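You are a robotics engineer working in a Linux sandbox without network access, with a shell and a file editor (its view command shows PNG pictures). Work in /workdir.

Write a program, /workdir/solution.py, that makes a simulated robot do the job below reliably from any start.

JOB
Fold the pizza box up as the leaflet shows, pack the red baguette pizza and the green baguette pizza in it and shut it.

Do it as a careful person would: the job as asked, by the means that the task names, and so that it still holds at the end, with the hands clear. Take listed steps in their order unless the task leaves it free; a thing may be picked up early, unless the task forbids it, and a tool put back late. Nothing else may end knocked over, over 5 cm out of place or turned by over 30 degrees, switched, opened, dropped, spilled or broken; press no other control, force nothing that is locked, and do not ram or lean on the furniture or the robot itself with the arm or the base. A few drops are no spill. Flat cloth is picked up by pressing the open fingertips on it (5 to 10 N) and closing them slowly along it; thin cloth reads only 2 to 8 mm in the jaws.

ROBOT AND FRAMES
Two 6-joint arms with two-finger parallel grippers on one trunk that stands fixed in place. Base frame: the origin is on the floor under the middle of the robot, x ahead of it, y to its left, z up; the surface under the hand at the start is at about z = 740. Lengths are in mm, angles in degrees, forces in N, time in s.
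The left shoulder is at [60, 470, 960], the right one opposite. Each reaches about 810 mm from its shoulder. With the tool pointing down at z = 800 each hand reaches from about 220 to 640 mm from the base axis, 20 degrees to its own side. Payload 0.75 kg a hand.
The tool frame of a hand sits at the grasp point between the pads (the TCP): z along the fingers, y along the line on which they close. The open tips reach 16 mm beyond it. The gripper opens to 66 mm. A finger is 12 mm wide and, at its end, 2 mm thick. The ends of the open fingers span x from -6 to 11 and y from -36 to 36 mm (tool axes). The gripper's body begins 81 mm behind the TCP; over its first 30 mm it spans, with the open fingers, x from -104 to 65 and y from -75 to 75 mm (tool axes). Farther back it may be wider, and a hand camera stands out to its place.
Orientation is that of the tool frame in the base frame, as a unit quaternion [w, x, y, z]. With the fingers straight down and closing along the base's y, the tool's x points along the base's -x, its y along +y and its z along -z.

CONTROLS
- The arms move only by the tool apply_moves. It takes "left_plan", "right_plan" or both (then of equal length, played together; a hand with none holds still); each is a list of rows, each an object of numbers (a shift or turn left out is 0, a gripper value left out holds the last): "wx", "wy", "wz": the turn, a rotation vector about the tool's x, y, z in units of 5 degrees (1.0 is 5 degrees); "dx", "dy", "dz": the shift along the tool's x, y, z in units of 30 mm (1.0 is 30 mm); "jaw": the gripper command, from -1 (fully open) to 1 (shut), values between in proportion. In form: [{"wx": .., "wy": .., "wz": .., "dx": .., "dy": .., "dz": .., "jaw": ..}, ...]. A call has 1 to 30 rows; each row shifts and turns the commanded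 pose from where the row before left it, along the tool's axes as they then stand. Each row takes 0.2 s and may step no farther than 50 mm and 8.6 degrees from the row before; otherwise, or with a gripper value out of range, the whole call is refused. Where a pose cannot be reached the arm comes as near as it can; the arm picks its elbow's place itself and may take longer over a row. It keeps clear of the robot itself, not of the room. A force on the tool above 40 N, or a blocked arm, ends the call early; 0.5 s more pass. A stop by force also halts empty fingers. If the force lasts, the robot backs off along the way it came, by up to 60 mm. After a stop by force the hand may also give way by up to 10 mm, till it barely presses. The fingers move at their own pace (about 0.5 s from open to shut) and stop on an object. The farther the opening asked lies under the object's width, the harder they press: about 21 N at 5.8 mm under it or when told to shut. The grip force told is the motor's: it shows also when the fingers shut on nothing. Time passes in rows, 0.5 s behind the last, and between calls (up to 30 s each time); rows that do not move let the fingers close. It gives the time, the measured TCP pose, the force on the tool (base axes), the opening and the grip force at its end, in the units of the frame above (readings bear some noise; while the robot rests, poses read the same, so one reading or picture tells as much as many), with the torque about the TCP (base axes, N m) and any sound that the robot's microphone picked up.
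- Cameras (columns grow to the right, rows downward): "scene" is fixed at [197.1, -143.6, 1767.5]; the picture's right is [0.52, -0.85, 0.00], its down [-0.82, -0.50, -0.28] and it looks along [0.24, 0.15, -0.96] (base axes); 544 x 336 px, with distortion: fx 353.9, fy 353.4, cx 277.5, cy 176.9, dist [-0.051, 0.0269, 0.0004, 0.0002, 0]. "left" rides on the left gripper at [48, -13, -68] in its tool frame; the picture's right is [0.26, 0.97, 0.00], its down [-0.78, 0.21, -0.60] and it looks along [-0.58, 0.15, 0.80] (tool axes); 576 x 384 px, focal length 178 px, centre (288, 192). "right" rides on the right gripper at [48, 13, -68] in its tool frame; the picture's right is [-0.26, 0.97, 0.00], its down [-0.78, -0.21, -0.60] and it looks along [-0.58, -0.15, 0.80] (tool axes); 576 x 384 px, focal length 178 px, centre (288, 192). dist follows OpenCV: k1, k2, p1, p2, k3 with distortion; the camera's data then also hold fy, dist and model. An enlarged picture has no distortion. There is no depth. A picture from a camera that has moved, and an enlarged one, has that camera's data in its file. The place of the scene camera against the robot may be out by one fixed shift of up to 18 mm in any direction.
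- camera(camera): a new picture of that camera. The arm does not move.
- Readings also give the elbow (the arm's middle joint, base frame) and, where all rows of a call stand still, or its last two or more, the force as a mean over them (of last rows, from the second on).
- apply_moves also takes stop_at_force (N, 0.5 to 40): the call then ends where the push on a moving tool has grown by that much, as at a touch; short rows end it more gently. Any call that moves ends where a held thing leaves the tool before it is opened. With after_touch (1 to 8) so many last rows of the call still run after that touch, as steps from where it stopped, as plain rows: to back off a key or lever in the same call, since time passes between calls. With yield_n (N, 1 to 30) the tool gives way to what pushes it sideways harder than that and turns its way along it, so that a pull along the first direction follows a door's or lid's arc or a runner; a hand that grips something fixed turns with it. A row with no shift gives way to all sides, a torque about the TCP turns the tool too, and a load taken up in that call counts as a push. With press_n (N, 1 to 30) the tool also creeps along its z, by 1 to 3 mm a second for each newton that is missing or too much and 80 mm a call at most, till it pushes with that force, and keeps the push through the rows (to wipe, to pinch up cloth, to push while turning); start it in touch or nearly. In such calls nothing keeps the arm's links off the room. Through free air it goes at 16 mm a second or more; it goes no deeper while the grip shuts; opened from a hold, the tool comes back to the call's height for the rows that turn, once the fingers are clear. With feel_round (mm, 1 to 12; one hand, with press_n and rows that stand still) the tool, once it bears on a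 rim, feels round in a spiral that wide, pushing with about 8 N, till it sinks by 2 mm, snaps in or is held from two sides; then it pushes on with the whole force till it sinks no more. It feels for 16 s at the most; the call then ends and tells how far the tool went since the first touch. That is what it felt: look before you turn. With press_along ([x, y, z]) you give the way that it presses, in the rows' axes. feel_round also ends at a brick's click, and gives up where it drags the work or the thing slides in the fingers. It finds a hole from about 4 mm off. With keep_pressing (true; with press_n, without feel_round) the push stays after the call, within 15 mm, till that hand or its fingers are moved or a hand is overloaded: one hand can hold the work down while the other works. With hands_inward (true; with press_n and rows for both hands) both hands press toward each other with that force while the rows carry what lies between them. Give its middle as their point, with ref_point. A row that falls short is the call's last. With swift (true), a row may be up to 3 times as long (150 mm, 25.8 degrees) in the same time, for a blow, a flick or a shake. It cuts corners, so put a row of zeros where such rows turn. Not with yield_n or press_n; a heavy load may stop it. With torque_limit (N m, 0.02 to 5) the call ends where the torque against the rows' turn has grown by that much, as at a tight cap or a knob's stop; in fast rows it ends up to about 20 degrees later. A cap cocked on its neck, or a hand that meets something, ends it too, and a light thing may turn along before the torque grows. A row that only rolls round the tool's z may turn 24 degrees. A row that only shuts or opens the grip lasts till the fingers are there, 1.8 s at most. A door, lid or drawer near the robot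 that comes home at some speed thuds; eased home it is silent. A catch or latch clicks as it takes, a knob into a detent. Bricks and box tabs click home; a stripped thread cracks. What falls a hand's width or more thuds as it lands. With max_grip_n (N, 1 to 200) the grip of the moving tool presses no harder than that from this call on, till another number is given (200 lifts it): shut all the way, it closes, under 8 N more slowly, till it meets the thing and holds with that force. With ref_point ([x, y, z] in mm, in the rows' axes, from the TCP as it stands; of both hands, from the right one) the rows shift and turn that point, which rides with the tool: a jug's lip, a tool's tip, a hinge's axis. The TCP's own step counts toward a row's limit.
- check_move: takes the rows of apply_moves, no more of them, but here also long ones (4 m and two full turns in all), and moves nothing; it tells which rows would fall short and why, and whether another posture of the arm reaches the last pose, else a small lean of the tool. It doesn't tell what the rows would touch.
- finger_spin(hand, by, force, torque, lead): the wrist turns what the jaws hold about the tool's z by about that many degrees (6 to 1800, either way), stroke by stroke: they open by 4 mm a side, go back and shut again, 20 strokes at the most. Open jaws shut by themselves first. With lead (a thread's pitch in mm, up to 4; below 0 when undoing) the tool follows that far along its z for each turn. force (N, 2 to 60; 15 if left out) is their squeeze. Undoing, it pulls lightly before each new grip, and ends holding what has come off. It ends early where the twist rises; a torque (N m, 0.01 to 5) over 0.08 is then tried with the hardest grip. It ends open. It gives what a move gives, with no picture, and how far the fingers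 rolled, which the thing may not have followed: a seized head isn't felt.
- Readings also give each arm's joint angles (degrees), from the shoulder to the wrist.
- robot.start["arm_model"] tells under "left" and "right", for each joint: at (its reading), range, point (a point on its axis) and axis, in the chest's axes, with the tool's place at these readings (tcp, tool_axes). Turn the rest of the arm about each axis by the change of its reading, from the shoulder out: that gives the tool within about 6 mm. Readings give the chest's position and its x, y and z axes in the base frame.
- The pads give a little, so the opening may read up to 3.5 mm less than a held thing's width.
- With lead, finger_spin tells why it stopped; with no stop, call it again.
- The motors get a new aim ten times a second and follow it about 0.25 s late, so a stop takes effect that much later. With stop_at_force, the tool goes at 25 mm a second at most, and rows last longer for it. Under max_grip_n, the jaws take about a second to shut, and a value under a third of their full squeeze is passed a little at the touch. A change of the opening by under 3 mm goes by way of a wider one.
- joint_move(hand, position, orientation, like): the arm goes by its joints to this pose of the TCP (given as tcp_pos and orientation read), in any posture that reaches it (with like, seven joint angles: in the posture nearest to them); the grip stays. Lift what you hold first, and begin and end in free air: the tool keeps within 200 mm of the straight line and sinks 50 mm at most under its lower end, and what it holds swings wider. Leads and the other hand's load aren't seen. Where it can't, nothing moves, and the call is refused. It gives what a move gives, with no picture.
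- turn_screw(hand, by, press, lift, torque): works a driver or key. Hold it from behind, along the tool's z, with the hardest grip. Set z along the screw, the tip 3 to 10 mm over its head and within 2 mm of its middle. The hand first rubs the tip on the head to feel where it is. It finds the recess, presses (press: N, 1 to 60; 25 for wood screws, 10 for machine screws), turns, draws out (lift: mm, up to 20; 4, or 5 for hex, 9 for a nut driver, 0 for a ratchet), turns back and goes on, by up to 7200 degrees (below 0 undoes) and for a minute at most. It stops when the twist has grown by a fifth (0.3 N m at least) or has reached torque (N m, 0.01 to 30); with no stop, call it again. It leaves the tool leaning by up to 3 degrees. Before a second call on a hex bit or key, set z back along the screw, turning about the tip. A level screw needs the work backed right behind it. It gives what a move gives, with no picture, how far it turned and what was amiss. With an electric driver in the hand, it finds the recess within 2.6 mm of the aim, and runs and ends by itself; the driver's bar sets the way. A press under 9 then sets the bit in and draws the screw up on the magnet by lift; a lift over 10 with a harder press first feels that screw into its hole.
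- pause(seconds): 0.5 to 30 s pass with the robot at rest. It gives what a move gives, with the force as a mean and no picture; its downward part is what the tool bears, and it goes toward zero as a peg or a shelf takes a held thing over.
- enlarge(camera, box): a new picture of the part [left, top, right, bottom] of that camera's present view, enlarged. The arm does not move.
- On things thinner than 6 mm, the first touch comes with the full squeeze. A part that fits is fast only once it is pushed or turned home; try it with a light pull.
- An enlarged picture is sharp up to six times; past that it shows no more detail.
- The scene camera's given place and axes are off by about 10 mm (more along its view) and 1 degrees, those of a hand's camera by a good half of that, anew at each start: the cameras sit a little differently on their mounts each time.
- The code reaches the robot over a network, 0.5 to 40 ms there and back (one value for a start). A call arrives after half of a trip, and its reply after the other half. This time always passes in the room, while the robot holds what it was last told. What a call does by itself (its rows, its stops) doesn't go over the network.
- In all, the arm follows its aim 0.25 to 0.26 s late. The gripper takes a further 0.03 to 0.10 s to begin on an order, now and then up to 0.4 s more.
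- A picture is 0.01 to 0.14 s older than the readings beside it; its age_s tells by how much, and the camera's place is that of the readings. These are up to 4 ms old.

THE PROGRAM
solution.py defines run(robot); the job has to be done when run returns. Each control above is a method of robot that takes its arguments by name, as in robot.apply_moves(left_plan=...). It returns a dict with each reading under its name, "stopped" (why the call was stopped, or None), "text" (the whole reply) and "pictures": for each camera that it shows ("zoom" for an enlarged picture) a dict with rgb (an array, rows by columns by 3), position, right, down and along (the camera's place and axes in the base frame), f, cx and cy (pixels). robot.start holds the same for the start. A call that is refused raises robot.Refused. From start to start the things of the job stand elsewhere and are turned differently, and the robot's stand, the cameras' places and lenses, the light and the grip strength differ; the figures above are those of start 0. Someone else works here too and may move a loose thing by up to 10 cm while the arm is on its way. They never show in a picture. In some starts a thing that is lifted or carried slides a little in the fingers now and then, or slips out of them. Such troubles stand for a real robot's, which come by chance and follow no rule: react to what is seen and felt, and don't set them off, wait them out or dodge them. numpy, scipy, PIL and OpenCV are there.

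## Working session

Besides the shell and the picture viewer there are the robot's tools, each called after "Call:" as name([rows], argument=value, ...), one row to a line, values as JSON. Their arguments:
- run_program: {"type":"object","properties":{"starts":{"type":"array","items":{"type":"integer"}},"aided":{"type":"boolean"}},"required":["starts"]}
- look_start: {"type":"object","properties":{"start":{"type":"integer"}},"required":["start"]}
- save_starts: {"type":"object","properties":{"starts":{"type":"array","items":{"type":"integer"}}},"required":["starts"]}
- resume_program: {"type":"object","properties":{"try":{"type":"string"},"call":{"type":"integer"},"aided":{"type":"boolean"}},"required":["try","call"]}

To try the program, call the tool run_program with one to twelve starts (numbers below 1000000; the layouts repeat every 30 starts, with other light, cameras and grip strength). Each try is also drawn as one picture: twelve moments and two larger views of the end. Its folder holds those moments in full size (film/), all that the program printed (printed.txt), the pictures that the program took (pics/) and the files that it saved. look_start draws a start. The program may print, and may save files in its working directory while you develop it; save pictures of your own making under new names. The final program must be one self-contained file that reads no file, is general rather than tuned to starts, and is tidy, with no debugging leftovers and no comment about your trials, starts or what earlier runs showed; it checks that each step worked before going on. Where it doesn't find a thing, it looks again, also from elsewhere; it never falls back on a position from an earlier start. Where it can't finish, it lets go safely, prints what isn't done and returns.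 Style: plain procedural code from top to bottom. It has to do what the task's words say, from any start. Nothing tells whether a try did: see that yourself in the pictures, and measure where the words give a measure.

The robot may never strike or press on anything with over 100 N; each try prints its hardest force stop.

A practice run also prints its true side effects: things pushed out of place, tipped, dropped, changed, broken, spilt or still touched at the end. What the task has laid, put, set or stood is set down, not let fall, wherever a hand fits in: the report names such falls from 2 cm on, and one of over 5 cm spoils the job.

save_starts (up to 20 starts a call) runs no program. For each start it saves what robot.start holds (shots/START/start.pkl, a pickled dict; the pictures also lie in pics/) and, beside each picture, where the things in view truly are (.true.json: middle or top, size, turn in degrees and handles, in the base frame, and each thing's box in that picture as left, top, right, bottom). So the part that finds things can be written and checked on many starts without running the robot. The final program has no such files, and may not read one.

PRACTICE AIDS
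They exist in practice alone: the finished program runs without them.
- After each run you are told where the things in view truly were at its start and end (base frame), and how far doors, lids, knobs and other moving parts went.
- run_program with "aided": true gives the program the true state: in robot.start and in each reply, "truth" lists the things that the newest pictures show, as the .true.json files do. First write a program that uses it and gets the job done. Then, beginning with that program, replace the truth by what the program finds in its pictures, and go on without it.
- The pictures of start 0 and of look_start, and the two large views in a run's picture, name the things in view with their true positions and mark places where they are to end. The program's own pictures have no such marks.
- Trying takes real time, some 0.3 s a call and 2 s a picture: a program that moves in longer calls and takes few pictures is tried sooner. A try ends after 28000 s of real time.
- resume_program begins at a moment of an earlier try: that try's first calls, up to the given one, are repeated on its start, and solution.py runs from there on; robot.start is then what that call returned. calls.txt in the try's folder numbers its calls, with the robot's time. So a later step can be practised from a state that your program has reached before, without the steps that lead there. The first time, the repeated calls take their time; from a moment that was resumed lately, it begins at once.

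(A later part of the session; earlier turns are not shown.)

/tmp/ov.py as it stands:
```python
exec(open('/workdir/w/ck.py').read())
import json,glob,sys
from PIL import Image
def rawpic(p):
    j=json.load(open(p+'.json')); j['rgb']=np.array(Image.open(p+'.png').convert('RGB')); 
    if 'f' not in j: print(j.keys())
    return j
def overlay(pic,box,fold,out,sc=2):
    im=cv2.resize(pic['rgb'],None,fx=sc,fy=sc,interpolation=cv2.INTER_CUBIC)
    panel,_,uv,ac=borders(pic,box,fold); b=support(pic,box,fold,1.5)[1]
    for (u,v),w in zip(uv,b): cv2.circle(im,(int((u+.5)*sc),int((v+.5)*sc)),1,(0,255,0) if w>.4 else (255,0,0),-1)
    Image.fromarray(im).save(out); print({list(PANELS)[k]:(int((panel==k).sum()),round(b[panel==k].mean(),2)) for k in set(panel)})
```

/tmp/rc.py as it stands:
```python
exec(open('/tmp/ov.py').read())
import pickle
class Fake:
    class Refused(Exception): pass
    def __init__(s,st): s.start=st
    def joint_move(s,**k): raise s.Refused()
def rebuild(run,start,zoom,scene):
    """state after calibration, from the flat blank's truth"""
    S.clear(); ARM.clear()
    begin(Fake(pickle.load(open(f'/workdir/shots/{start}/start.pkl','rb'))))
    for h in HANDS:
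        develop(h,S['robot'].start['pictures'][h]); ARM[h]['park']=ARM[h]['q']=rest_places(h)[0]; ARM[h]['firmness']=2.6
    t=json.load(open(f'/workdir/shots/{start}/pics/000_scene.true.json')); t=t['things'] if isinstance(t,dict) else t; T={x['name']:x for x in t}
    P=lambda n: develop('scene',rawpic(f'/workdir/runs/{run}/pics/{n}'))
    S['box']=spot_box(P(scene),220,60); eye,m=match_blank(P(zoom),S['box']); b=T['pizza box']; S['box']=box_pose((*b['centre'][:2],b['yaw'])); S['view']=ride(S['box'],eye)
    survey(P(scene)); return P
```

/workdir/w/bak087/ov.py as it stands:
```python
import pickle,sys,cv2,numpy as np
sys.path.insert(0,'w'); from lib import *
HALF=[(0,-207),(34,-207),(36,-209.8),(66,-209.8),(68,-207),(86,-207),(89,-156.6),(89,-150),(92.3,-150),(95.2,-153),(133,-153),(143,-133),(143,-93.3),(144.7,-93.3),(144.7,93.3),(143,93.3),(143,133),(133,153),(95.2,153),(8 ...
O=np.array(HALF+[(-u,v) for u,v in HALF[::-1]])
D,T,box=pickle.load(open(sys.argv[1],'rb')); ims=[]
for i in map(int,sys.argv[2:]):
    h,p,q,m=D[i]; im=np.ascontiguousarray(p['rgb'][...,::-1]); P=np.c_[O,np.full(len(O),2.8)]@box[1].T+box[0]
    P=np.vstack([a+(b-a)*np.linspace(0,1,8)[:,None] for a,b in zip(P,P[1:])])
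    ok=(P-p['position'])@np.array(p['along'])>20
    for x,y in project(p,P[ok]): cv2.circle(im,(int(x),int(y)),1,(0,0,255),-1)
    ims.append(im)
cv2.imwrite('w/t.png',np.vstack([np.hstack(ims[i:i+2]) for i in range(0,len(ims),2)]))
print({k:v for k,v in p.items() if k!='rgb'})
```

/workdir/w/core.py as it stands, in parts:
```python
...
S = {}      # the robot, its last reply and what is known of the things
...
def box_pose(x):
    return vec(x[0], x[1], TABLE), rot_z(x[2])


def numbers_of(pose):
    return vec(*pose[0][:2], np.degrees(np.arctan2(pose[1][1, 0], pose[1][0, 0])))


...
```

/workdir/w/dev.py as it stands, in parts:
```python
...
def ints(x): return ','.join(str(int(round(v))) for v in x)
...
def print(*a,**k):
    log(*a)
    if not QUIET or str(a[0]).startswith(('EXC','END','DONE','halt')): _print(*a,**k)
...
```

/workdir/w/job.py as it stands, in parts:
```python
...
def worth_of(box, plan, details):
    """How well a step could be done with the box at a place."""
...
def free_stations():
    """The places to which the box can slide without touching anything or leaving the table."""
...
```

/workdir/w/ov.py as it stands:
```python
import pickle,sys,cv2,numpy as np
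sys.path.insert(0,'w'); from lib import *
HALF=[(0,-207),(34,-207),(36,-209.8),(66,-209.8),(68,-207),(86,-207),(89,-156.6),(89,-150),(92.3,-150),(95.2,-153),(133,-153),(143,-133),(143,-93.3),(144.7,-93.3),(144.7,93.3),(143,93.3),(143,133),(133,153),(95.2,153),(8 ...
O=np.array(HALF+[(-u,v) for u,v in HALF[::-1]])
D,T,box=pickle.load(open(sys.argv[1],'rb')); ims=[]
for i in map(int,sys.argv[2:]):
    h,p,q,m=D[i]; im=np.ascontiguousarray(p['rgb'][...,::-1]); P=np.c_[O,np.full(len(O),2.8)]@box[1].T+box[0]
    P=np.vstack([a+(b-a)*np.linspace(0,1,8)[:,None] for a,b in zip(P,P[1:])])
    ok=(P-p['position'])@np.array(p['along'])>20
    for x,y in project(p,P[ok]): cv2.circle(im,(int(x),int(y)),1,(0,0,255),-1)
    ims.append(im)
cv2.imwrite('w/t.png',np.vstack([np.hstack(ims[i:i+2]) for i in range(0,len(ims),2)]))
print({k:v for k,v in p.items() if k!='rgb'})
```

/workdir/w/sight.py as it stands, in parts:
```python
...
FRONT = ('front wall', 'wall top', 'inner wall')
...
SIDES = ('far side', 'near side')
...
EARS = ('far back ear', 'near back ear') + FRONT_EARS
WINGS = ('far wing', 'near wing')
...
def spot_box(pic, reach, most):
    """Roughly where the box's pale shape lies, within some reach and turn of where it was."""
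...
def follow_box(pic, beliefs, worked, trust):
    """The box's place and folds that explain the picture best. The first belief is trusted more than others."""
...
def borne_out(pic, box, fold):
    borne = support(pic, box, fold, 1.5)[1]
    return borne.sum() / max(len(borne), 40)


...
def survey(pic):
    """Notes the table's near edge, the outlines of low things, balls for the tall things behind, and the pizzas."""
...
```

```bash
cd /workdir; cat > /tmp/r69.py <<'E'
exec(open('/tmp/rc.py').read())
P=rebuild('092_start69',69,'064_zoom','065_scene')
print(S['edge'])
S['fold'].update(dict.fromkeys(SIDES+EARS+FRONT,90.)); S['fixed']=FRONT; S['fold']['far wing']=88.
for n in ('629_zoom','641_zoom','654_zoom','667_zoom'):
    S['box']=box_pose((420,110,0)); pic=P(n); S['box']=spot_box(pic,100,30)
    b,f=follow_box(pic,[(S['box'],S['fold'])],WINGS,4); S['box']=b
    print(n,numbers_of(b),round(f['near wing']),round(f['far wing']),'%.2f'%borne_out(pic,b,f),worth_of(b,plan_lift,['near wing']))
    if n=='629_zoom':
        survey(P('630_scene')); print([(ints(numbers_of(x)),round(worth_of(x,plan_lift,['near wing']),1)) for x in islice(free_stations(),40)])
E
sleep 5; python3 /tmp/r69.py
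```

```text
258.0
629_zoom [399.1  92.7   4.8] -1 91 0.90 -99
[('400,100,0', -99), ('385,100,0', -99), ('400,85,0', -99), ('400,115,0', -99), ('415,100,0', np.float64(7.4)), ('400,100,-10', np.float64(7.2)), ('400,100,10', -99), ('385,85,0', -99), ('385,115,0', -99), ('415,85,0', np.float64(7.2)), ('415,115,0', np.float64(7.2)), ('385,100,-10', np.float64(7.0)), ('385,100,10', -99), ('400,85,10', -99), ('400,115,-10', np.float64(7.0)), ('400,115,10', -99), ('415,100,-10', np.float64(7.0)), ('415,100,10', -99), ('385,85,-10', np.float64(6.8)), ('385,85,10', -99), ('385,115,-10', np.float64(6.8)), ('385,115,10', -99), ('415,85,10', -99), ('415,115,-10', np.float64(6.8)), ('415,115,10', -99), ('370,100,0', -99), ('400,130,0', -99), ('430,100,0', np.float64(6.8)), ('370,85,0', -99), ('370,115,0', -99), ('385,130,0', -99), ('415,130,0', np.float64(6.7)), ('430,85,0', np.float64(6.7)), ('430,115,0', np.float64(6.7)), ('370,100,-10', np.float64(6.6)), ('400,130,-10', np.float64(6.6)), ('400,130,10', -99), ('430,100,-10', np.float64(6.6)), ('430,100,10', -99), ('370,115,-10', np.float64(6.4))]
641_zoom [412.2  99.1   0.6] -3 91 0.90 7.507676285385695
654_zoom [412.4 100.    0.6] -2 90 0.90 7.501607135644474
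667_zoom [412.2  99.2   0.2] 1 90 0.90 7.512038411831159
```

```bash
cd /workdir/w; wc -l core.py model.py sight.py steps.py job.py dev.py; cat steps.py
```

```text
   391 core.py
   239 model.py
   521 sight.py
   803 steps.py
   183 job.py
   121 dev.py
  2258 total


# ---------------------------------------------------------------- working with force

def settle_on(h, pose, way_in):
    """Comes to a pose in free air from a short way off, and corrects what the soft arm lacks."""
    move(h, moved(pose, way_in))
    trim(h)
    move(h, pose, rows=2)
    trim(h)


def bear(h, *steps, **options):
    """Goes through steps of (pose, opening, push, rows), then learns how far the push was out."""
    a, way = ARM[h], None
    for pose, opening, push, rows in steps:
        way = line(h, pose, opening, push + a['extra'], rows, way)
    go(**{h: way}, **options)
    a['extra'] = np.clip(a['extra'] + 0.7 * (push + force(h)), -12, 12)


def follow(each=1, most=22, rows=2, **steps):
    """Takes hands through steps of (pose, opening, push), making up for the arms' lag after every few."""
    for i in range(0, max(map(len, steps.values())), each):
        ways = dict.fromkeys(steps)
        for h in steps:
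            for pose, opening, push in steps[h][i:i + each]:
                ways[h] = line(h, pose, opening, push, rows, ways[h])
        go(**ways)
        for h in steps:
            a = ARM[h]
            a['bias'] = np.clip(a['bias'] + 0.6 * (a['q'] - a['offset'] - motor_joints(h)), -3, 3)
            watch(h)
            if np.linalg.norm(force(h) + a['push']) > most:
                raise Trouble(f'the {h} hand is caught')


def watch(h, tag=''):
    pass


def dwell(seconds):
    note(S['robot'].pause(seconds=seconds))


def relax(h):
    """Takes all push off the hand."""
    ARM[h]['extra'] = np.zeros(3)
    shift(h, UP * 2, push=np.zeros(3), rows=2)


def withdraw():
    """Lets go, and draws the hands that are low down back along their fingers. A hand that pins the box goes last."""
    for h in sorted(HANDS, key=lambda h: -S['reply'][h + '_opening']):
        if wanted(h)[0][2] < TABLE + 260 and not parked(h):
            try:
                relax(h)
                move(h, wanted(h), opening=66 * (S['reply'][h + '_opening'] > 1), rows=3, max_grip_n=200)
                shift(h, UP * 10 - wanted(h)[1][:, 2] * 45, rows=4)
                shift(h, UP * 30)
            except (Trouble, S['robot'].Refused) as trouble:
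                print(trouble)


def join_in(h, hover, opening, tip=(1.5, 0, 16)):
    """Brings a hand over its work."""
    ARM[h]['tip'] = vec(*tip)
    S['tried'].append(hover)
    travel(h, hover, opening)


def approach(*how):
    """Brings the first hand of a step over the box, and makes sure that the box is still where it was."""
    join_in(*how)
    check_unmoved()


def holding_options(h):
    for u, v in product((-50, 0, 50), (-60, -20, 20, 60)):
        for lean, heading in [(0, 0)] + list(product((20, 35, 48), range(30, 181, 30))):
            for roll in (0, 90, 180, 270):
                R = rot_z(-SIGN[h] * heading) @ rot_y(lean) @ axes(-UP, rot_z(roll)[:, 1])
                pose = placed((box_point(u, v, CARD), np.eye(3)), np.zeros(3), R)
                yield h, lean / 25 + np.hypot(u, v) / 100, [(moved(pose, -R[:, 2] * 45), 0), (pose, 0)], None


def choose_pair(options, moving, touched=(), also=np.zeros((0, 4))):
    """Picks one of a hand's options, and a place out of its way where the other hand pins the base to the table."""
    holders, best = {}, None
    for work in islice(ranked(options, moving, touched), 24):
        if best and best[0] >= work[0]:
            break
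        h = other(work[1][0])
        holders[h], entries = tee(holders.get(h) or ranked(holding_options(h)))
        for hold in entries:
            if best and best[0] >= min(work[0], hold[0]):
                break
            apart = gap(hold[2][-len(balls_now(h)):], np.r_[work[2], also])
            total = min(work[0], hold[0], apart / 3)
            if apart > 8 and (best is None or total > best[0]):
                best = total, work, hold
    if best is None:
        raise Trouble(f'the hands cannot both get at the {moving[0]}')
    return best


def hold_base(hold):
    _, (h, _, (_, (pose, _)), _), _, hover = hold
    approach(h, hover, 0)
    settle_on(h, moved(pose, UP * 4), -pose[1][:, 2] * 8)
    bear(h, (pose, None, -UP * 2, 2), (pose, None, -UP * 12, 2))
    bear(h, (pose, None, -UP * 22, 2))
    bear(h, (pose, None, -UP * 22, 1))
    watch(h, 'holds')


def stop_holding(h):
    relax(h)
    shift(h, UP * 6 - wanted(h)[1][:, 2] * 45)


# ---------------------------------------------------------------- creasing with one hand
# One finger pins the card behind the crease. The other grips the panel's cut edge, and the hand rolls back.

LENGTH = {'side': 53.2, 'wing': 45.6, 'flap': 45.5, 'wall': 51.5}
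LEVEL = -2.4        # the roll at which one fingertip is on the card and the other on the table


def straddle(spot, roll, span, opening, up=0):
    """The pose with the fingers on either side of a panel's span, rolled about the inner fingertip."""
    frame, lean, flip = spot
    point = vec((span - opening) / 2 - 2.2, 0, CARD / 2 + up)
    return placed(frame, point, jaws_along_x(roll, lean, flip), -flip * (opening / 2 + 2.2))


def pinch(frame, lean, flip, roll, out):
    return placed(frame, rot_y(-roll) @ vec(0, 0, out), jaws_along_x(roll, lean, flip))


def spring_back(angle):
    """Where a crease comes to rest after being held at an angle for some seconds."""
    return float(np.interp(angle, (10, 24, 58, 180), (0, 6.5, 32, 106.5)))


def length_of(name):
    return LENGTH[name.split()[-1]]


def spots_on(name, spots, leans=(0, -15, 15, -28, 28)):
    """Both hands, and frames along a crease, each with the leans and flips that a hand may take there."""
    for h, along, lean, flip in product(HANDS, spots, leans, (1, -1)):
        yield h, abs(lean) / 6 + abs(along) / 40, (ride(crease_frame(name), (vec(0, along, 0), np.eye(3))), lean, flip)


def span_of(name):
    return length_of(name) * cos(S['fold'][name])


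def plan_lift(name):
    options, span = [], span_of(name)
    rolls = (24,) if name in FRONT else (48, 41, 34) if S['fold'][name] >= 4 else (22,)
    for (h, cost, spot), roll in product(spots_on(name, (0, -20, 20, -40, 40)), rolls):
        last = straddle(spot, roll, span, span - 4)
        plan = [(straddle(spot, LEVEL, span, 64, up), 64) for up in (60, 0)] + [(last, span - 4), (moved(last, UP * 40), 64)]
        if carried(spot[0], (length_of(name) + 6, 0, 0))[0] > S['edge'] + 12:
            options.append((h, cost + (rolls[0] - roll) / 4, plan, (spot, roll)))
    return choose(options, family(name))


def level_out(h, pose, out, push):
    """Rolls the hand till the outer fingertip bears on the table too. Gives that roll."""
    for roll in LEVEL + 0.3 - 0.55 * np.arange(5):
        bear(h, (pose(roll), None, push, 2))
        lever = (torque(h) @ np.cross(out, UP) - 16 * force(h) @ out) / max(force(h)[2], 5)
        watch(h, f'level {roll:.1f} {lever:.0f}')
        if lever > -15:
            break
    return roll


def roll_up(chosen, name, flat, hard):
    """Grips a panel between its crease and its edge, rolls it up and holds it, so that it only partly springs back."""
    _, (h, _, _, (spot, roll)), _, hover = chosen
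    rest, span, out, firm = S['fold'][name], span_of(name), spot[0][1][:, 0], ARM[h]['firmness']
    outward = out @ unit((spot[0][0] - shoulder(h)) * (1, 1, 0))
    pose = lambda roll: moved(straddle(spot, roll, span, S['reply'][h + '_opening']), -out * 2 * flat)
    wide, start = min(65.5, span + 12), LEVEL + (0.3 if flat else 1.2)
    approach(h, hover, wide, (1.5, -spot[2] * 27, 16))
    settle_on(h, moved(pose(start), UP * 3), UP * 5)
    bear(h, (pose(start), None, -UP * 2, 2), (pose(start), None, -UP * 13, 2))
    watch(h, f'landed {spot[1:]} {roll} {firm:.1f} {outward:.1f}')
    if flat:    # the outer finger has to meet the edge just over the table
        start = level_out(h, pose, out, -UP * (20 + 3 * outward) - out * 4) - 0.1
    # The inner finger slides lightly up to the crease, and only then is pressed down so that it catches in it.
    near, order = span - (0.5 if flat else 3), span - 3 - min(9.5, 17 / firm)
    bear(h, *[(pose(start), opening, -UP * 8, rows) for opening, rows in ((None, 2), ((wide + near) / 2, 2), (near, 4))])
    watch(h, 'light')
    for opening, rows in ((None, 3), (None, 2), (order, 5)) if flat else ((None, 3), (order, 5)):
        bear(h, (pose(start), opening, -UP * (hard + 2 * outward - 1) - out * 4, rows))
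        watch(h, 'grip' if opening else 'press')
    gripped = lambda: S['reply'][h + '_finger_force'] > 3 or rest >= 15
    if not gripped():
        raise Trouble(f'the {name} slid under the fingers')
    for k, angle in enumerate(np.linspace(0, roll, int(roll / 13) + 2)[1:]):
        tighter = None
        if S['reply'][h + '_finger_force'] < 15 - 2 * firm and order > span - 15:
            tighter = order = order - 3.2
        # The joints' friction turns round as the roll begins, and shows in the force that is read.
        bear(h, (pose(angle), tighter, -out * 5 - UP * (hard + (4 * outward - 1) * (k == 0)), 4))
        watch(h, angle)
        if not gripped():
            S['fold'][name] = max(rest, spring_back(rest + angle - 6)) + 1.2
            raise Trouble(f'the {name} slipped from the fingers')
    dwell(5)
    S['fold'][name] = spring_back(rest + roll + 3)
    relax(h)
    shift(h, UP * 14, opening=65.5, rows=2)
    shift(h, UP * 40)


def lift(chosen, name):
    """Rolls a panel up. After a slip the hand presses harder, and after a stop by force less hard."""
    flat = S['fold'][name] < (13 if name in S['press'] else 4)
    hard = S['press'].pop(name, (23 if name in WINGS else 25) if flat else 20)
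    try:
        roll_up(chosen, name, flat, hard)
    except Trouble as trouble:
        S['press'][name] = np.clip(hard + (-3 if 'stopped' in str(trouble) else 1.5), 17, 26.5)
        raise


# ---------------------------------------------------------------- holding a standing panel

def fork(spot, name, angle, depth):
    """The pose and the opening that have one finger at a leaning panel's edge and the other on its inner face."""
    opening = depth * abs(cos(angle)) / sin(angle) + 3
    point = vec(length_of(name) * cos(angle) - depth * cos(angle) / sin(angle) / 2, 0, length_of(name) * sin(angle) - depth)
    return placed(spot[0], point, jaws_along_x(0, *spot[1:])), opening


def depth_of(name, most=25):
    return min(most, length_of(name) * sin(S['fold'][name]) - 3)


def grab_plan(spot, name, most=25):
    pose = fork(spot, name, S['fold'][name], depth_of(name, most))[0]
    return [(moved(pose, UP * 50), 66), (pose, 66), (pinch(*spot, 0, length_of(name) - most), 0)]


def grab(h, spot, name, hover, come=approach, most=25):
    """Closes the fingers on a panel, which stands it upright. Gives the fingertips' height on it."""
    rest, depth = S['fold'][name], depth_of(name, most)
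    pose, opening = fork(spot, name, rest, depth)
    come(h, hover, min(66, opening + 28))
    settle_on(h, pose, UP * (depth + 8))
    push = lambda angle: -UP * np.interp(angle, (30, 70), (8, 3))    # keeps the box from sliding away under the inner finger
    way = line(h, pose, None, push(rest), 2)
    for opening in np.arange(opening - 4, 4, -6):
        angle = np.degrees(np.arctan2(depth, opening - 3))
        way = line(h, fork(spot, name, angle, depth + (angle - rest) / 25)[0], opening, push(angle), 2, way)
    out = length_of(name) - depth - (90 - rest) / 30
    go(**{h: line(h, pinch(*spot, 0, out), 0, push(90), 4, way)})
    watch(h, 'shut')
    if S['reply'][h + '_opening'] > 3.6:    # a grip that has stalled only goes on after it has been eased
        move(h, wanted(h), opening=S['reply'][h + '_opening'] + 3)
        move(h, wanted(h), opening=0, rows=3)
        watch(h, 'shut')
    if not 1 < S['reply'][h + '_opening'] < 10:
        raise Trouble(f'the fingers did not shut on the {name}')
    return out + np.clip(true_pose(h)[0][2] - wanted(h)[0][2], -6, 6)


def let_go(h, name, outward):
    aside = outward * max(0, length_of(name) * cos(S['fold'][name]) - 26)
    shift(h, aside, opening=66, push=np.zeros(3), rows=4)
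    shift(h, UP * 55)


def plan_bend(name, angle):
    return choose([(h, cost, grab_plan(spot, name) + [(pinch(*spot, min(angle - 90, 48), 25), 0)], spot)
                   for h, cost, spot in spots_on(name, (0, -20, 20, -40, 40))], family(name))


def bend(chosen, name, angle):
    """Holds a panel folded over to the angle, so that it springs back only part of the way."""
    _, (h, _, _, spot), _, hover = chosen
    out = grab(h, spot, name, hover)
    top = min(angle - 90, np.degrees(np.arctan2(out + 85, 76)))
    for part in (0.5, 0.9, 1) if top else ():
        move(h, pinch(*spot, top * (part - 0.2), out), pinch(*spot, top * part, out), push=-UP * 5)
        trim(h) if part < 1 else dwell(8)
        watch(h, f'roll {top * part:.0f}')
        if S['reply'][h + '_opening'] < 1:
            raise Trouble(f'the {name} slipped from the fingers')
    move(h, pinch(*spot, top / 2, out), pinch(*spot, 0, out))
    S['set'][name] = S['fold'][name] = max(S['set'].get(name, 0), spring_back(90 + top))
    let_go(h, name, spot[0][1][:, 0])


def overfold_pose(spot, name, angle, out):
    """The hand rolls only part of the way. Beyond that, the outer fingertip presses on the panel's back."""
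    half = CARD / 2 + (length_of(name) - out) * np.tan(np.radians(angle - 132)) / 2
    return placed(spot[0], rot_y(-angle) @ vec(out, 0, -CARD / 2), jaws_along_x(42, *spot[1:]), spot[2] * half)


def plan_overfold(name, angle):
    return choose([(h, cost, grab_plan(spot, name, 10) + [(overfold_pose(spot, name, angle, length_of(name) - 10), 6)], spot)
                   for h, cost, spot in spots_on(name, (0, -20, 20, -40, 40))], family(name))


def overfold(chosen, name, angle):
    """Takes a creased panel by its edge and presses it well over, so that it stands upright afterwards."""
    _, (h, _, _, spot), _, hover = chosen
    out, push = grab(h, spot, name, hover, most=10), spot[0][1] @ vec(-0.3, 0, -1) * (18 if name in SIDES else 13)
    for roll in (21, 42):
        move(h, pinch(*spot, roll, out), push=-UP * roll / 4, rows=4)
        trim(h)
        watch(h, roll)
        if S['reply'][h + '_opening'] > 4.8:
            raise Trouble(f'the {name} lies askew in the fingers')
    path = [(138, None, 0.6), (145, None, 0.8), (angle - 2, 5, 1)] + [(angle, None, 1)] * 6
    follow(rows=3, most=17, **{h: [(overfold_pose(spot, name, a, out), opening, push * part) for a, opening, part in path]})
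    ARM[h]['bias'] = np.zeros(6)
    move(h, overfold_pose(spot, name, 135, out), push=-UP * 3, rows=3)
    move(h, pinch(*spot, 22, out), pinch(*spot, 0, out), push=np.zeros(3), rows=3)
    S['set'][name] = S['fold'][name] = spring_back(angle)
    S['fold'].update(dict.fromkeys(family(name)[1:], -20))
    let_go(h, name, np.zeros(3))


def plan_drag(goal):
< truncated lines 340-476 >
...) @ jaws_along_x(0, 0, flip))
        yield h, lean / 12, [(moved(pose, UP * 25 - pose[1][:, 2] * 15), 0), (pose, 0)], pose


def plan_wall_at(along):
    options = []
    for h, cost, spot in front_spots([along]):
        steps = wall_steps(*spot)
        plan = [(moved(steps[0][0], box_dir(0, -30, 25)), 66)] + [step[:2] for step in steps[::2]] + [(round_wall(*spot, 12), 12)]
        options.append((h, cost, plan, (steps, spot)))
    merit, work, hold = choose_pair(options, FRONT, FRONT_EARS, panel_balls(FRONT, dict(zip(FRONT, (91, 74, 11)))))
    squeezing = work[2][-len(balls_now(work[1][0])):]
    for seat in ranked(seating_options(hold[1][0]), FRONT, also=squeezing + (0, 0, 0, 8)):
        return min(merit, seat[0] + 3), work, hold, seat
    raise Trouble('no room')


def plan_wall():
    """Chooses how one hand folds the wall, and how the other holds the base and then presses the wall's top."""
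    found = []
    for along in (18, -18, 0):
        with suppress(Trouble):
            found.append(plan_wall_at(along))
            if found[-1][0] >= AMPLE:
                break
    if not found:
        raise Trouble('the hands cannot both get at the front wall')
    return max(found, key=lambda entry: entry[0])


def fold_wall(chosen):
    """Folds the wall top over and the inner wall down, and squeezes the double wall."""
    _, (_, (h, _, _, (steps, spot)), _, hover), hold, seat = chosen
    hold_base(hold)
    join_in(h, hover, steps[0][1])
    settle_on(h, steps[0][0], box_dir(0, -10, 0))
    S['fold'].update({name: max(S['fold'][name] + 2, angle) for name, angle in zip(FRONT, (50, 38, 12))})
    follow(**{h: steps[1:-4]})
    dwell(5)
    watch(h, 'held')
    follow(**{h: steps[-4:]})
    S['fold'].update(zip(FRONT, (52, 46, 60)))
    height = 11
    for k in until(lambda: S['reply'][h + '_opening'] < 9.5, 9, 'the inner wall does not go down'):
        opening = S['reply'][h + '_opening']
        if k:    # a grip that has stalled only goes on after it has been eased
            height = np.clip(height + 0.6 * (12 - in_box(tip_now(h))[2]), 6, 16)
            move(h, round_wall(*spot, opening, height), opening=opening + 1)
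        move(h, round_wall(*spot, max(10, opening - 10), height), opening=0, push=np.zeros(3), rows=10)
        watch(h, 'shut')
    S['fold'].update(zip(FRONT + SIDES + FRONT_EARS, (90, 80, 100, 89, 89, 90, 90)))
    move(h, round_wall(*spot, 9, height), opening=7.5, push=-UP * 4, rows=4)
    watch(h, 'eased')
    stop_holding(other(h))
    if not tabs_home():
        seat_tabs(seat, h, round_wall(*spot, 9, height))
    move(h, wanted(h), opening=30, push=np.zeros(3), rows=3)
    shift(h, UP * 70, rows=5)


def tabs_home():
    return S['clicks'] >= 2


def seat_tabs(seat, squeezer, planned):
    """While one hand holds the double wall loosely, the other presses on its top till the tabs click into their slots."""
    _, (h, _, ((above, _), _), pose), _, hover = seat
    join_in(h, hover, 0)
    pose = moved(pose, box_dir(0, (in_box(true_pose(squeezer)[0]) - in_box(planned[0]))[1], 0))
    settle_on(h, moved(pose, UP * 5), UP * 6)
    for opening in (6, 8.5, 4, 7, None):
        for push in (4, 13, 21, 26, 26):
            if not tabs_home():
                bear(h, (pose, None, -UP * push, 4))
                watch(h, push)
        if tabs_home() or opening is None:
            break
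        bear(h, (pose, None, -UP * 3, 3))
        for opening in (0, opening):
            move(squeezer, planned, opening=opening, rows=5)
    relax(h)
    move(h, above)


def plan_wall_top():
    options = []
    for h, along, lean, flip in product(HANDS, (0, -25, 25, -50, 50), (0, -12, 12), (1, -1)):
        pose = placed(S['box'], vec(along, -93, 56), jaws_along_x(lean, 0, flip))
        options.append((h, abs(lean) / 6 + abs(along) / 25, [(moved(pose, UP * 40), 0), (pose, 0)], pose))
    return choose(options, FRONT)


def press_wall_top(chosen):
    """Presses the double wall's top level, which takes the tabs all the way into their slots."""
    _, (h, _, _, pose), _, hover = chosen
    approach(h, hover, 0)
    settle_on(h, moved(pose, UP * 7), UP * 6)
    for push in (4, 13, 21, 26):
        bear(h, (pose, None, -UP * push, 2))
        watch(h, push)
    dwell(6)
    watch(h, 'held')
    relax(h)
    shift(h, UP * 45)


# ---------------------------------------------------------------- the lid

LID = family('back wall')
LID_PATH = [(0, 0, 90), (8, 6, 78), (20, 12, 66), (35, 15, 58), (50, 16, 52)]
UPRIGHT_PATH = [  # the two folds, how far out on the lid the fingers push, their slant and their push
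    (28, 6, 168, 48, 0), (42, 9, 168, 44, 1), (56, 12, 168, 40, 2), (70, 14, 168, 35, 2), (82, 16, 168, 35, 2),
    (91, 20, 160, 35, 2)]
RETURN_PATH = [(91, 20, 160, 35, 2), (68, 12, 168, 35, 0), (42, 4, 172, 40, 0), (24, 0, 200, 40, 0)]


def lid_at(wall, lid, flap=None):
    return dict(zip(BACK, (wall, lid, S['fold']['flap'] if flap is None else flap)))


def lid_poses(spot, out):
    """Where a hand that pinches the flap has to be while it swings the back wall and the lid up."""
    hold = ride(inverse(panel_pose('flap', {'flap': 90})), pinch(*spot, 0, out))
    return [ride(panel_pose('flap', lid_at(*folds)), hold) for folds in LID_PATH]


def plan_lid_lift():
    options = [(h, cost, grab_plan(spot, 'flap') + [(pose, 0) for pose in lid_poses(spot, 19)[1:]], spot)
               for h, cost, spot in spots_on('flap', (0, -25, 25))]
    return choose_pair(options, LID, also=panel_balls(LID, lid_at(50, 16)))


def lift_lid(chosen):
    """Lifts the lid off the table by its flap, so far that a finger gets under it afterwards."""
    _, (_, (h, _, _, spot), _, hover), hold = chosen
    hold_base(hold)
    poses = lid_poses(spot, grab(h, spot, 'flap', hover, join_in))
    follow(2, **{h: [(pose, None, np.zeros(3)) for pose in poses[1:] + poses[-1:]]})
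    dwell(5)
    watch(h, 'held')
    move(h, poses[-2], poses[-3])
    move(h, poses[-3], opening=60, rows=3)
    shift(h, -poses[-3][1][:, 2] * 50)
    S['fold'].update(lid_at(25, 3))
    stop_holding(other(h))


def lid_pushing_options(then):
    """From behind, the shut fingers push the lid upright, and then along a further path."""
    now = S['fold']['back wall']
    path = [(now - 12, 0, 168, 48, 0)] + [row for row in UPRIGHT_PATH if row[0] > min(now, 80)] + then
    for h, along, lean, flip in product(HANDS, (0, -25, 25), (0, -15, 15, -30, 30), (1, -1)):
        frame, steps = ride(crease_frame('back wall'), (vec(0, along, 0), np.eye(3))), []
        for wall, lid, out, slant, push in path:
            R = rot_y(-wall - max(lid, min(S['fold']['lid'], 55)))
            point = rot_y(-wall) @ vec(53.2, 0, 0) + R @ vec(out, 0, -1.4)
            steps.append((placed(frame, point, jaws_along_x(-slant, lean, flip), -flip), 0, frame[1] @ R[:, 2] * push))
        plan = [(moved(steps[0][0], frame[1] @ vec(40, 0, 15)), 0)] + [step[:2] for step in steps[::2]]
        yield h, abs(lean) / 10 + abs(along) / 15, plan, steps


def plan_lid():
    return choose_pair(lid_pushing_options(RETURN_PATH), LID, also=panel_balls(LID, lid_at(91, 20)))


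def raise_lid(chosen):
    _, (_, (h, _, _, steps), _, hover), hold = chosen
    hold_base(hold)
    join_in(h, hover, 0)
    move(h, steps[0][0])
    follow(2, **{h: steps[1:-3]})
    dwell(8)
    watch(h, 'held')
    follow(3, **{h: steps[-3:]})
    S['fold'].update(lid_at(40, 8))
    stop_holding(other(h))


SHUT_PATH = [(91, 25, 130, 35, 3), (91, 35, 112, 35, 3), (91, 45, 100, 35, 4), (90, 55, 93, 35, 4), (90, 65, 88, 35, 4),
             (90, 65, 88, 35, 4), (90, 66, 88, 35, 4), (90, 67, 88, 35, 5), (90, 71, 87, 35, 6), (90, 75, 86, 35, 7),
             (90, 79, 85, 35, 8), (90, 82, 85, 35, 8), (90, 85, 85, 35, 8), (90, 90, 85, 35, 9)]
TUCK_PATH = [  # the fingertips' place before and over the front wall, their slant and their push
    (34, 86, 28, 0), (10, 85, 28, 0), (-8, 82, 29, 3), (-25, 81, 30, 4), (-22, 75, 35, 3), (-18, 66, 39, 3),
    (-15, 61, 42, 3), (-14, 61, 42, 3), (20, 70, 42, 0), (30, 80, 42, 0)]


def plan_shutting():
    """Chooses how one hand lowers the lid, and how the other holds the front wall and then tucks the flap in."""
    lower, clamps, tucks = choose(lid_pushing_options(SHUT_PATH), LID), [], []
    for h, cost, (frame, lean, flip) in front_spots((0, -25, 25)):
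        if h != lower[1][0]:
            pose = placed(frame, vec(-3.3, 0, 20), jaws_along_x(0, lean, flip))
            clamps.append((h, cost, [(moved(pose, UP * 55), 28), (pose, 28)], pose))
            steps = [(placed(frame, vec(x, 0, z), jaws_along_x(-slant, lean, flip), -flip * 2.2), 0, -frame[1][:, 0] * push)
                     for x, z, slant, push in TUCK_PATH]
            tucks.append((h, cost, [(moved(steps[0][0], box_dir(0, -20, 0)), 0)] + [step[:2] for step in steps], steps))
    clamp, tuck = choose(clamps, FRONT), choose(tucks, LID)
    return min(lower[0], clamp[0], tuck[0]), lower, clamp, tuck


def shut_lid(chosen):
    (_, (h, _, _, steps), _, hover), (_, (g, _, _, clamp), _, over), (_, (_, _, _, tuck), _, ready) = chosen[1:]
    approach(g, over, 28)
    settle_on(g, clamp, UP * 45)
    move(g, clamp, opening=12, rows=2)
    move(g, clamp, opening=0, rows=4, push=-UP * 3)
    watch(g, 'clamps')
    join_in(h, hover, 0)
    move(h, steps[0][0])
    S['fold'].update(lid_at(S['fold']['back wall'] + 5, max(S['fold']['lid'] + 2, 25)))    # as it would spring back from here on
    follow(2, **{h: steps[1:-13]})
    move(g, wanted(g), opening=24, push=np.zeros(3), rows=2)
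    shift(g, UP * 45)
    shift(g, box_dir(0, -60, 0), opening=0)
    go(**{g: swing(g, ready)})
    settle_on(g, tuck[0][0], box_dir(0, -8, 0))
    follow(**{h: steps[-13:-9]})
    follow(**{h: steps[-9:] + steps[-1:], g: tuck[1:]})
    S['fold'].update(lid_at(90, 92, 87), **dict.fromkeys(WINGS, 88))
    dwell(15)
    watch(h, 'held')
    relax(h)
    shift(h, -wanted(h)[1][:, 2] * 50)
    watch(h, 'off')


# ---------------------------------------------------------------- the pizzas
# A pizza's frame lies in the middle of its underside, with x across it and y along it.

PLACES = [(vec(s * 31, 7, CARD), rot_z(0)) for s in (1, -1)] + [(vec(0, 4 + s * 31, CARD), rot_z(90)) for s in (1, -1)]


def place_of(name):
    """Where a pizza lies in the box frame. What a hand's camera saw from close by holds till a look clearly gainsays it."""
    place = ride(inverse(S['box']), S['pizzas'][name])
    known = S['inspected'].get(name, place)
    return known if cdist(carried(known, PIZZA), carried(place, PIZZA)).min(1).max() < 14 else place


def fits_in(place):
    """Whether a pizza at this place in the box lies flat and leaves room for the wings, the flap and the other pizza."""
    u, v, z = carried(place, [(x, y, 0) for x, y in product((-12, 12), (-70, 70))]).T
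    apart = [cdist(carried(place, PIZZA), carried(packed, PIZZA)).min() for packed in S['packed'].values()]
    return np.abs(u).max() < 81 and v.min() > -77 and v.max() < 90 and z.max() < 9 and min(apart, default=99) > 24


def carrying_ways(name, place):
    options = []
    for h, lean, roll, flip, about in product(HANDS, (0, -12, 12, -24, 24, -36, 36), (0, -8, 8), (1, -1), (0, 180)):
        take, put = (placed(frame, vec(0, 7 * np.tan(np.radians(lean)), 3 + abs(roll) / 2), jaws_along_x(roll, lean, flip))
                     for frame in (S['pizzas'][name], ride(S['box'], (place[0], place[1] @ rot_z(about)))))
        plan = [(moved(take, UP * 80), 62), (take, 62), (moved(take, UP * 72), 43), (moved(put, UP * 82), 43), (put, 54)]
        options.append((h, abs(lean) / 10 + abs(roll), plan, None))
    return ranked(options, touched=['pizzas'])


def plan_pack(name):
    """Chooses a free place in the box that leaves one within reach for the other pizza."""
    found = []
    for k, place in enumerate(PLACES):
        for entry in islice(carrying_ways(name, place) if fits_in(place) else (), 1):
            after = [next(carrying_ways(n, PLACES[k ^ 1]), [-2])[0] for n in S['pizzas'] if n != name]
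            found.append((min([entry[0]] + after), *entry[1:]))
    if not found:
        raise Trouble(f'no hand can carry the {name} pizza into the box')
    return max(found, key=lambda entry: entry[0])


def inspect_pizza(h, name):
    """Looks at a pizza from two places over it, which also tells how high it lies."""
    here, pics = wanted(h), []
    for aside in (60, 0):
        move(h, moved(here, unit((shoulder(h) - here[0]) * (1, 1, 0)) * aside))
        pics.append(picture(h))
    spot = lambda pizza, reach: spot_pizza(pics[1], name, pizza[0], reach, 1, numbers_of(pizza)[2] + np.arange(-15, 16))
    first, pizza = spot(S['pizzas'][name], 30)
    if first < 0.2:
        raise Trouble(f'the {name} pizza is not where it should be')
    strip = lambda pic, z: sample(pic, pic['light'], carried(pizza, level_grid(UP * (TOPPING + z - pizza[0][2]), 60, 1)[48:73]))
    z = min(np.arange(TABLE - 4, TABLE + 45), key=lambda z: np.nanstd(strip(pics[0], z) - strip(pics[1], z)))
    S['z'] = z
    levels = [TABLE + CARD] if np.abs(in_box(pizza[0])).max() < 90 else [TABLE + BOARD, TABLE]
    level = next((level for level in levels if abs(level - z) < 8), z)
    match, pizza = spot((vec(*pizza[0][:2], level), pizza[1]), 14)
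    if match < 0.25:
        raise Trouble(f'the {name} pizza is not where it should be')
    S['match'] = match
    S['pizzas'][name] = pizza


def holds_pizza(h):
    return 34 < S['reply'][h + '_opening'] < 48


def set_down(h, pose):
    move(h, moved(pose, UP * 12), rows=5, carrying=True)
    trim(h)
    for push in (2, 6):
        bear(h, (pose, None, -UP * push, 3))
        watch(h, 'set')
    move(h, pose, opening=54, push=np.zeros(3), rows=3, max_grip_n=200)
    ARM[h]['extra'] = np.zeros(3)
    shift(h, UP * 85, rows=4)


def pack(chosen, name):
    _, (h, _, plan, _), _, hover = chosen
    take, _, over, put = (pose for pose, _ in plan[1:])
    grip = ride(inverse(S['pizzas'][name]), take)
    join_in(h, hover, 66)
    inspect_pizza(h, name)
    S['inspected'][name] = ride(inverse(S['box']), S['pizzas'][name])
    if fits_in(S['inspected'][name]):
        return
    del S['inspected'][name]
    take = ride(S['pizzas'][name], grip)
    settle_on(h, moved(take, UP * 22), UP * 10)
    move(h, take, opening=62, rows=3)
    watch(h, 'down')
    move(h, take, opening=0, rows=8, max_grip_n=12)
    watch(h, 'grip')
    if not holds_pizza(h):
        raise Trouble(f'the fingers missed the {name} pizza')
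    put = moved(put, put[1] @ ((true_pose(h)[0] - take[0]) @ take[1] * (1, 0, 1)))
    try:
        move(h, moved(take, UP * 10), moved(take, UP * 72), rows=3, carrying=True)
        move(h, over, rows=8, carrying=True)
        trim(h)
        check_unmoved()
    except Trouble:
        if holds_pizza(h):
            move(h, moved(take, UP * 72), rows=8, carrying=True)
            set_down(h, take)
        raise
    set_down(h, put)
    S['pizzas'][name] = ride(put, inverse(grip))
```

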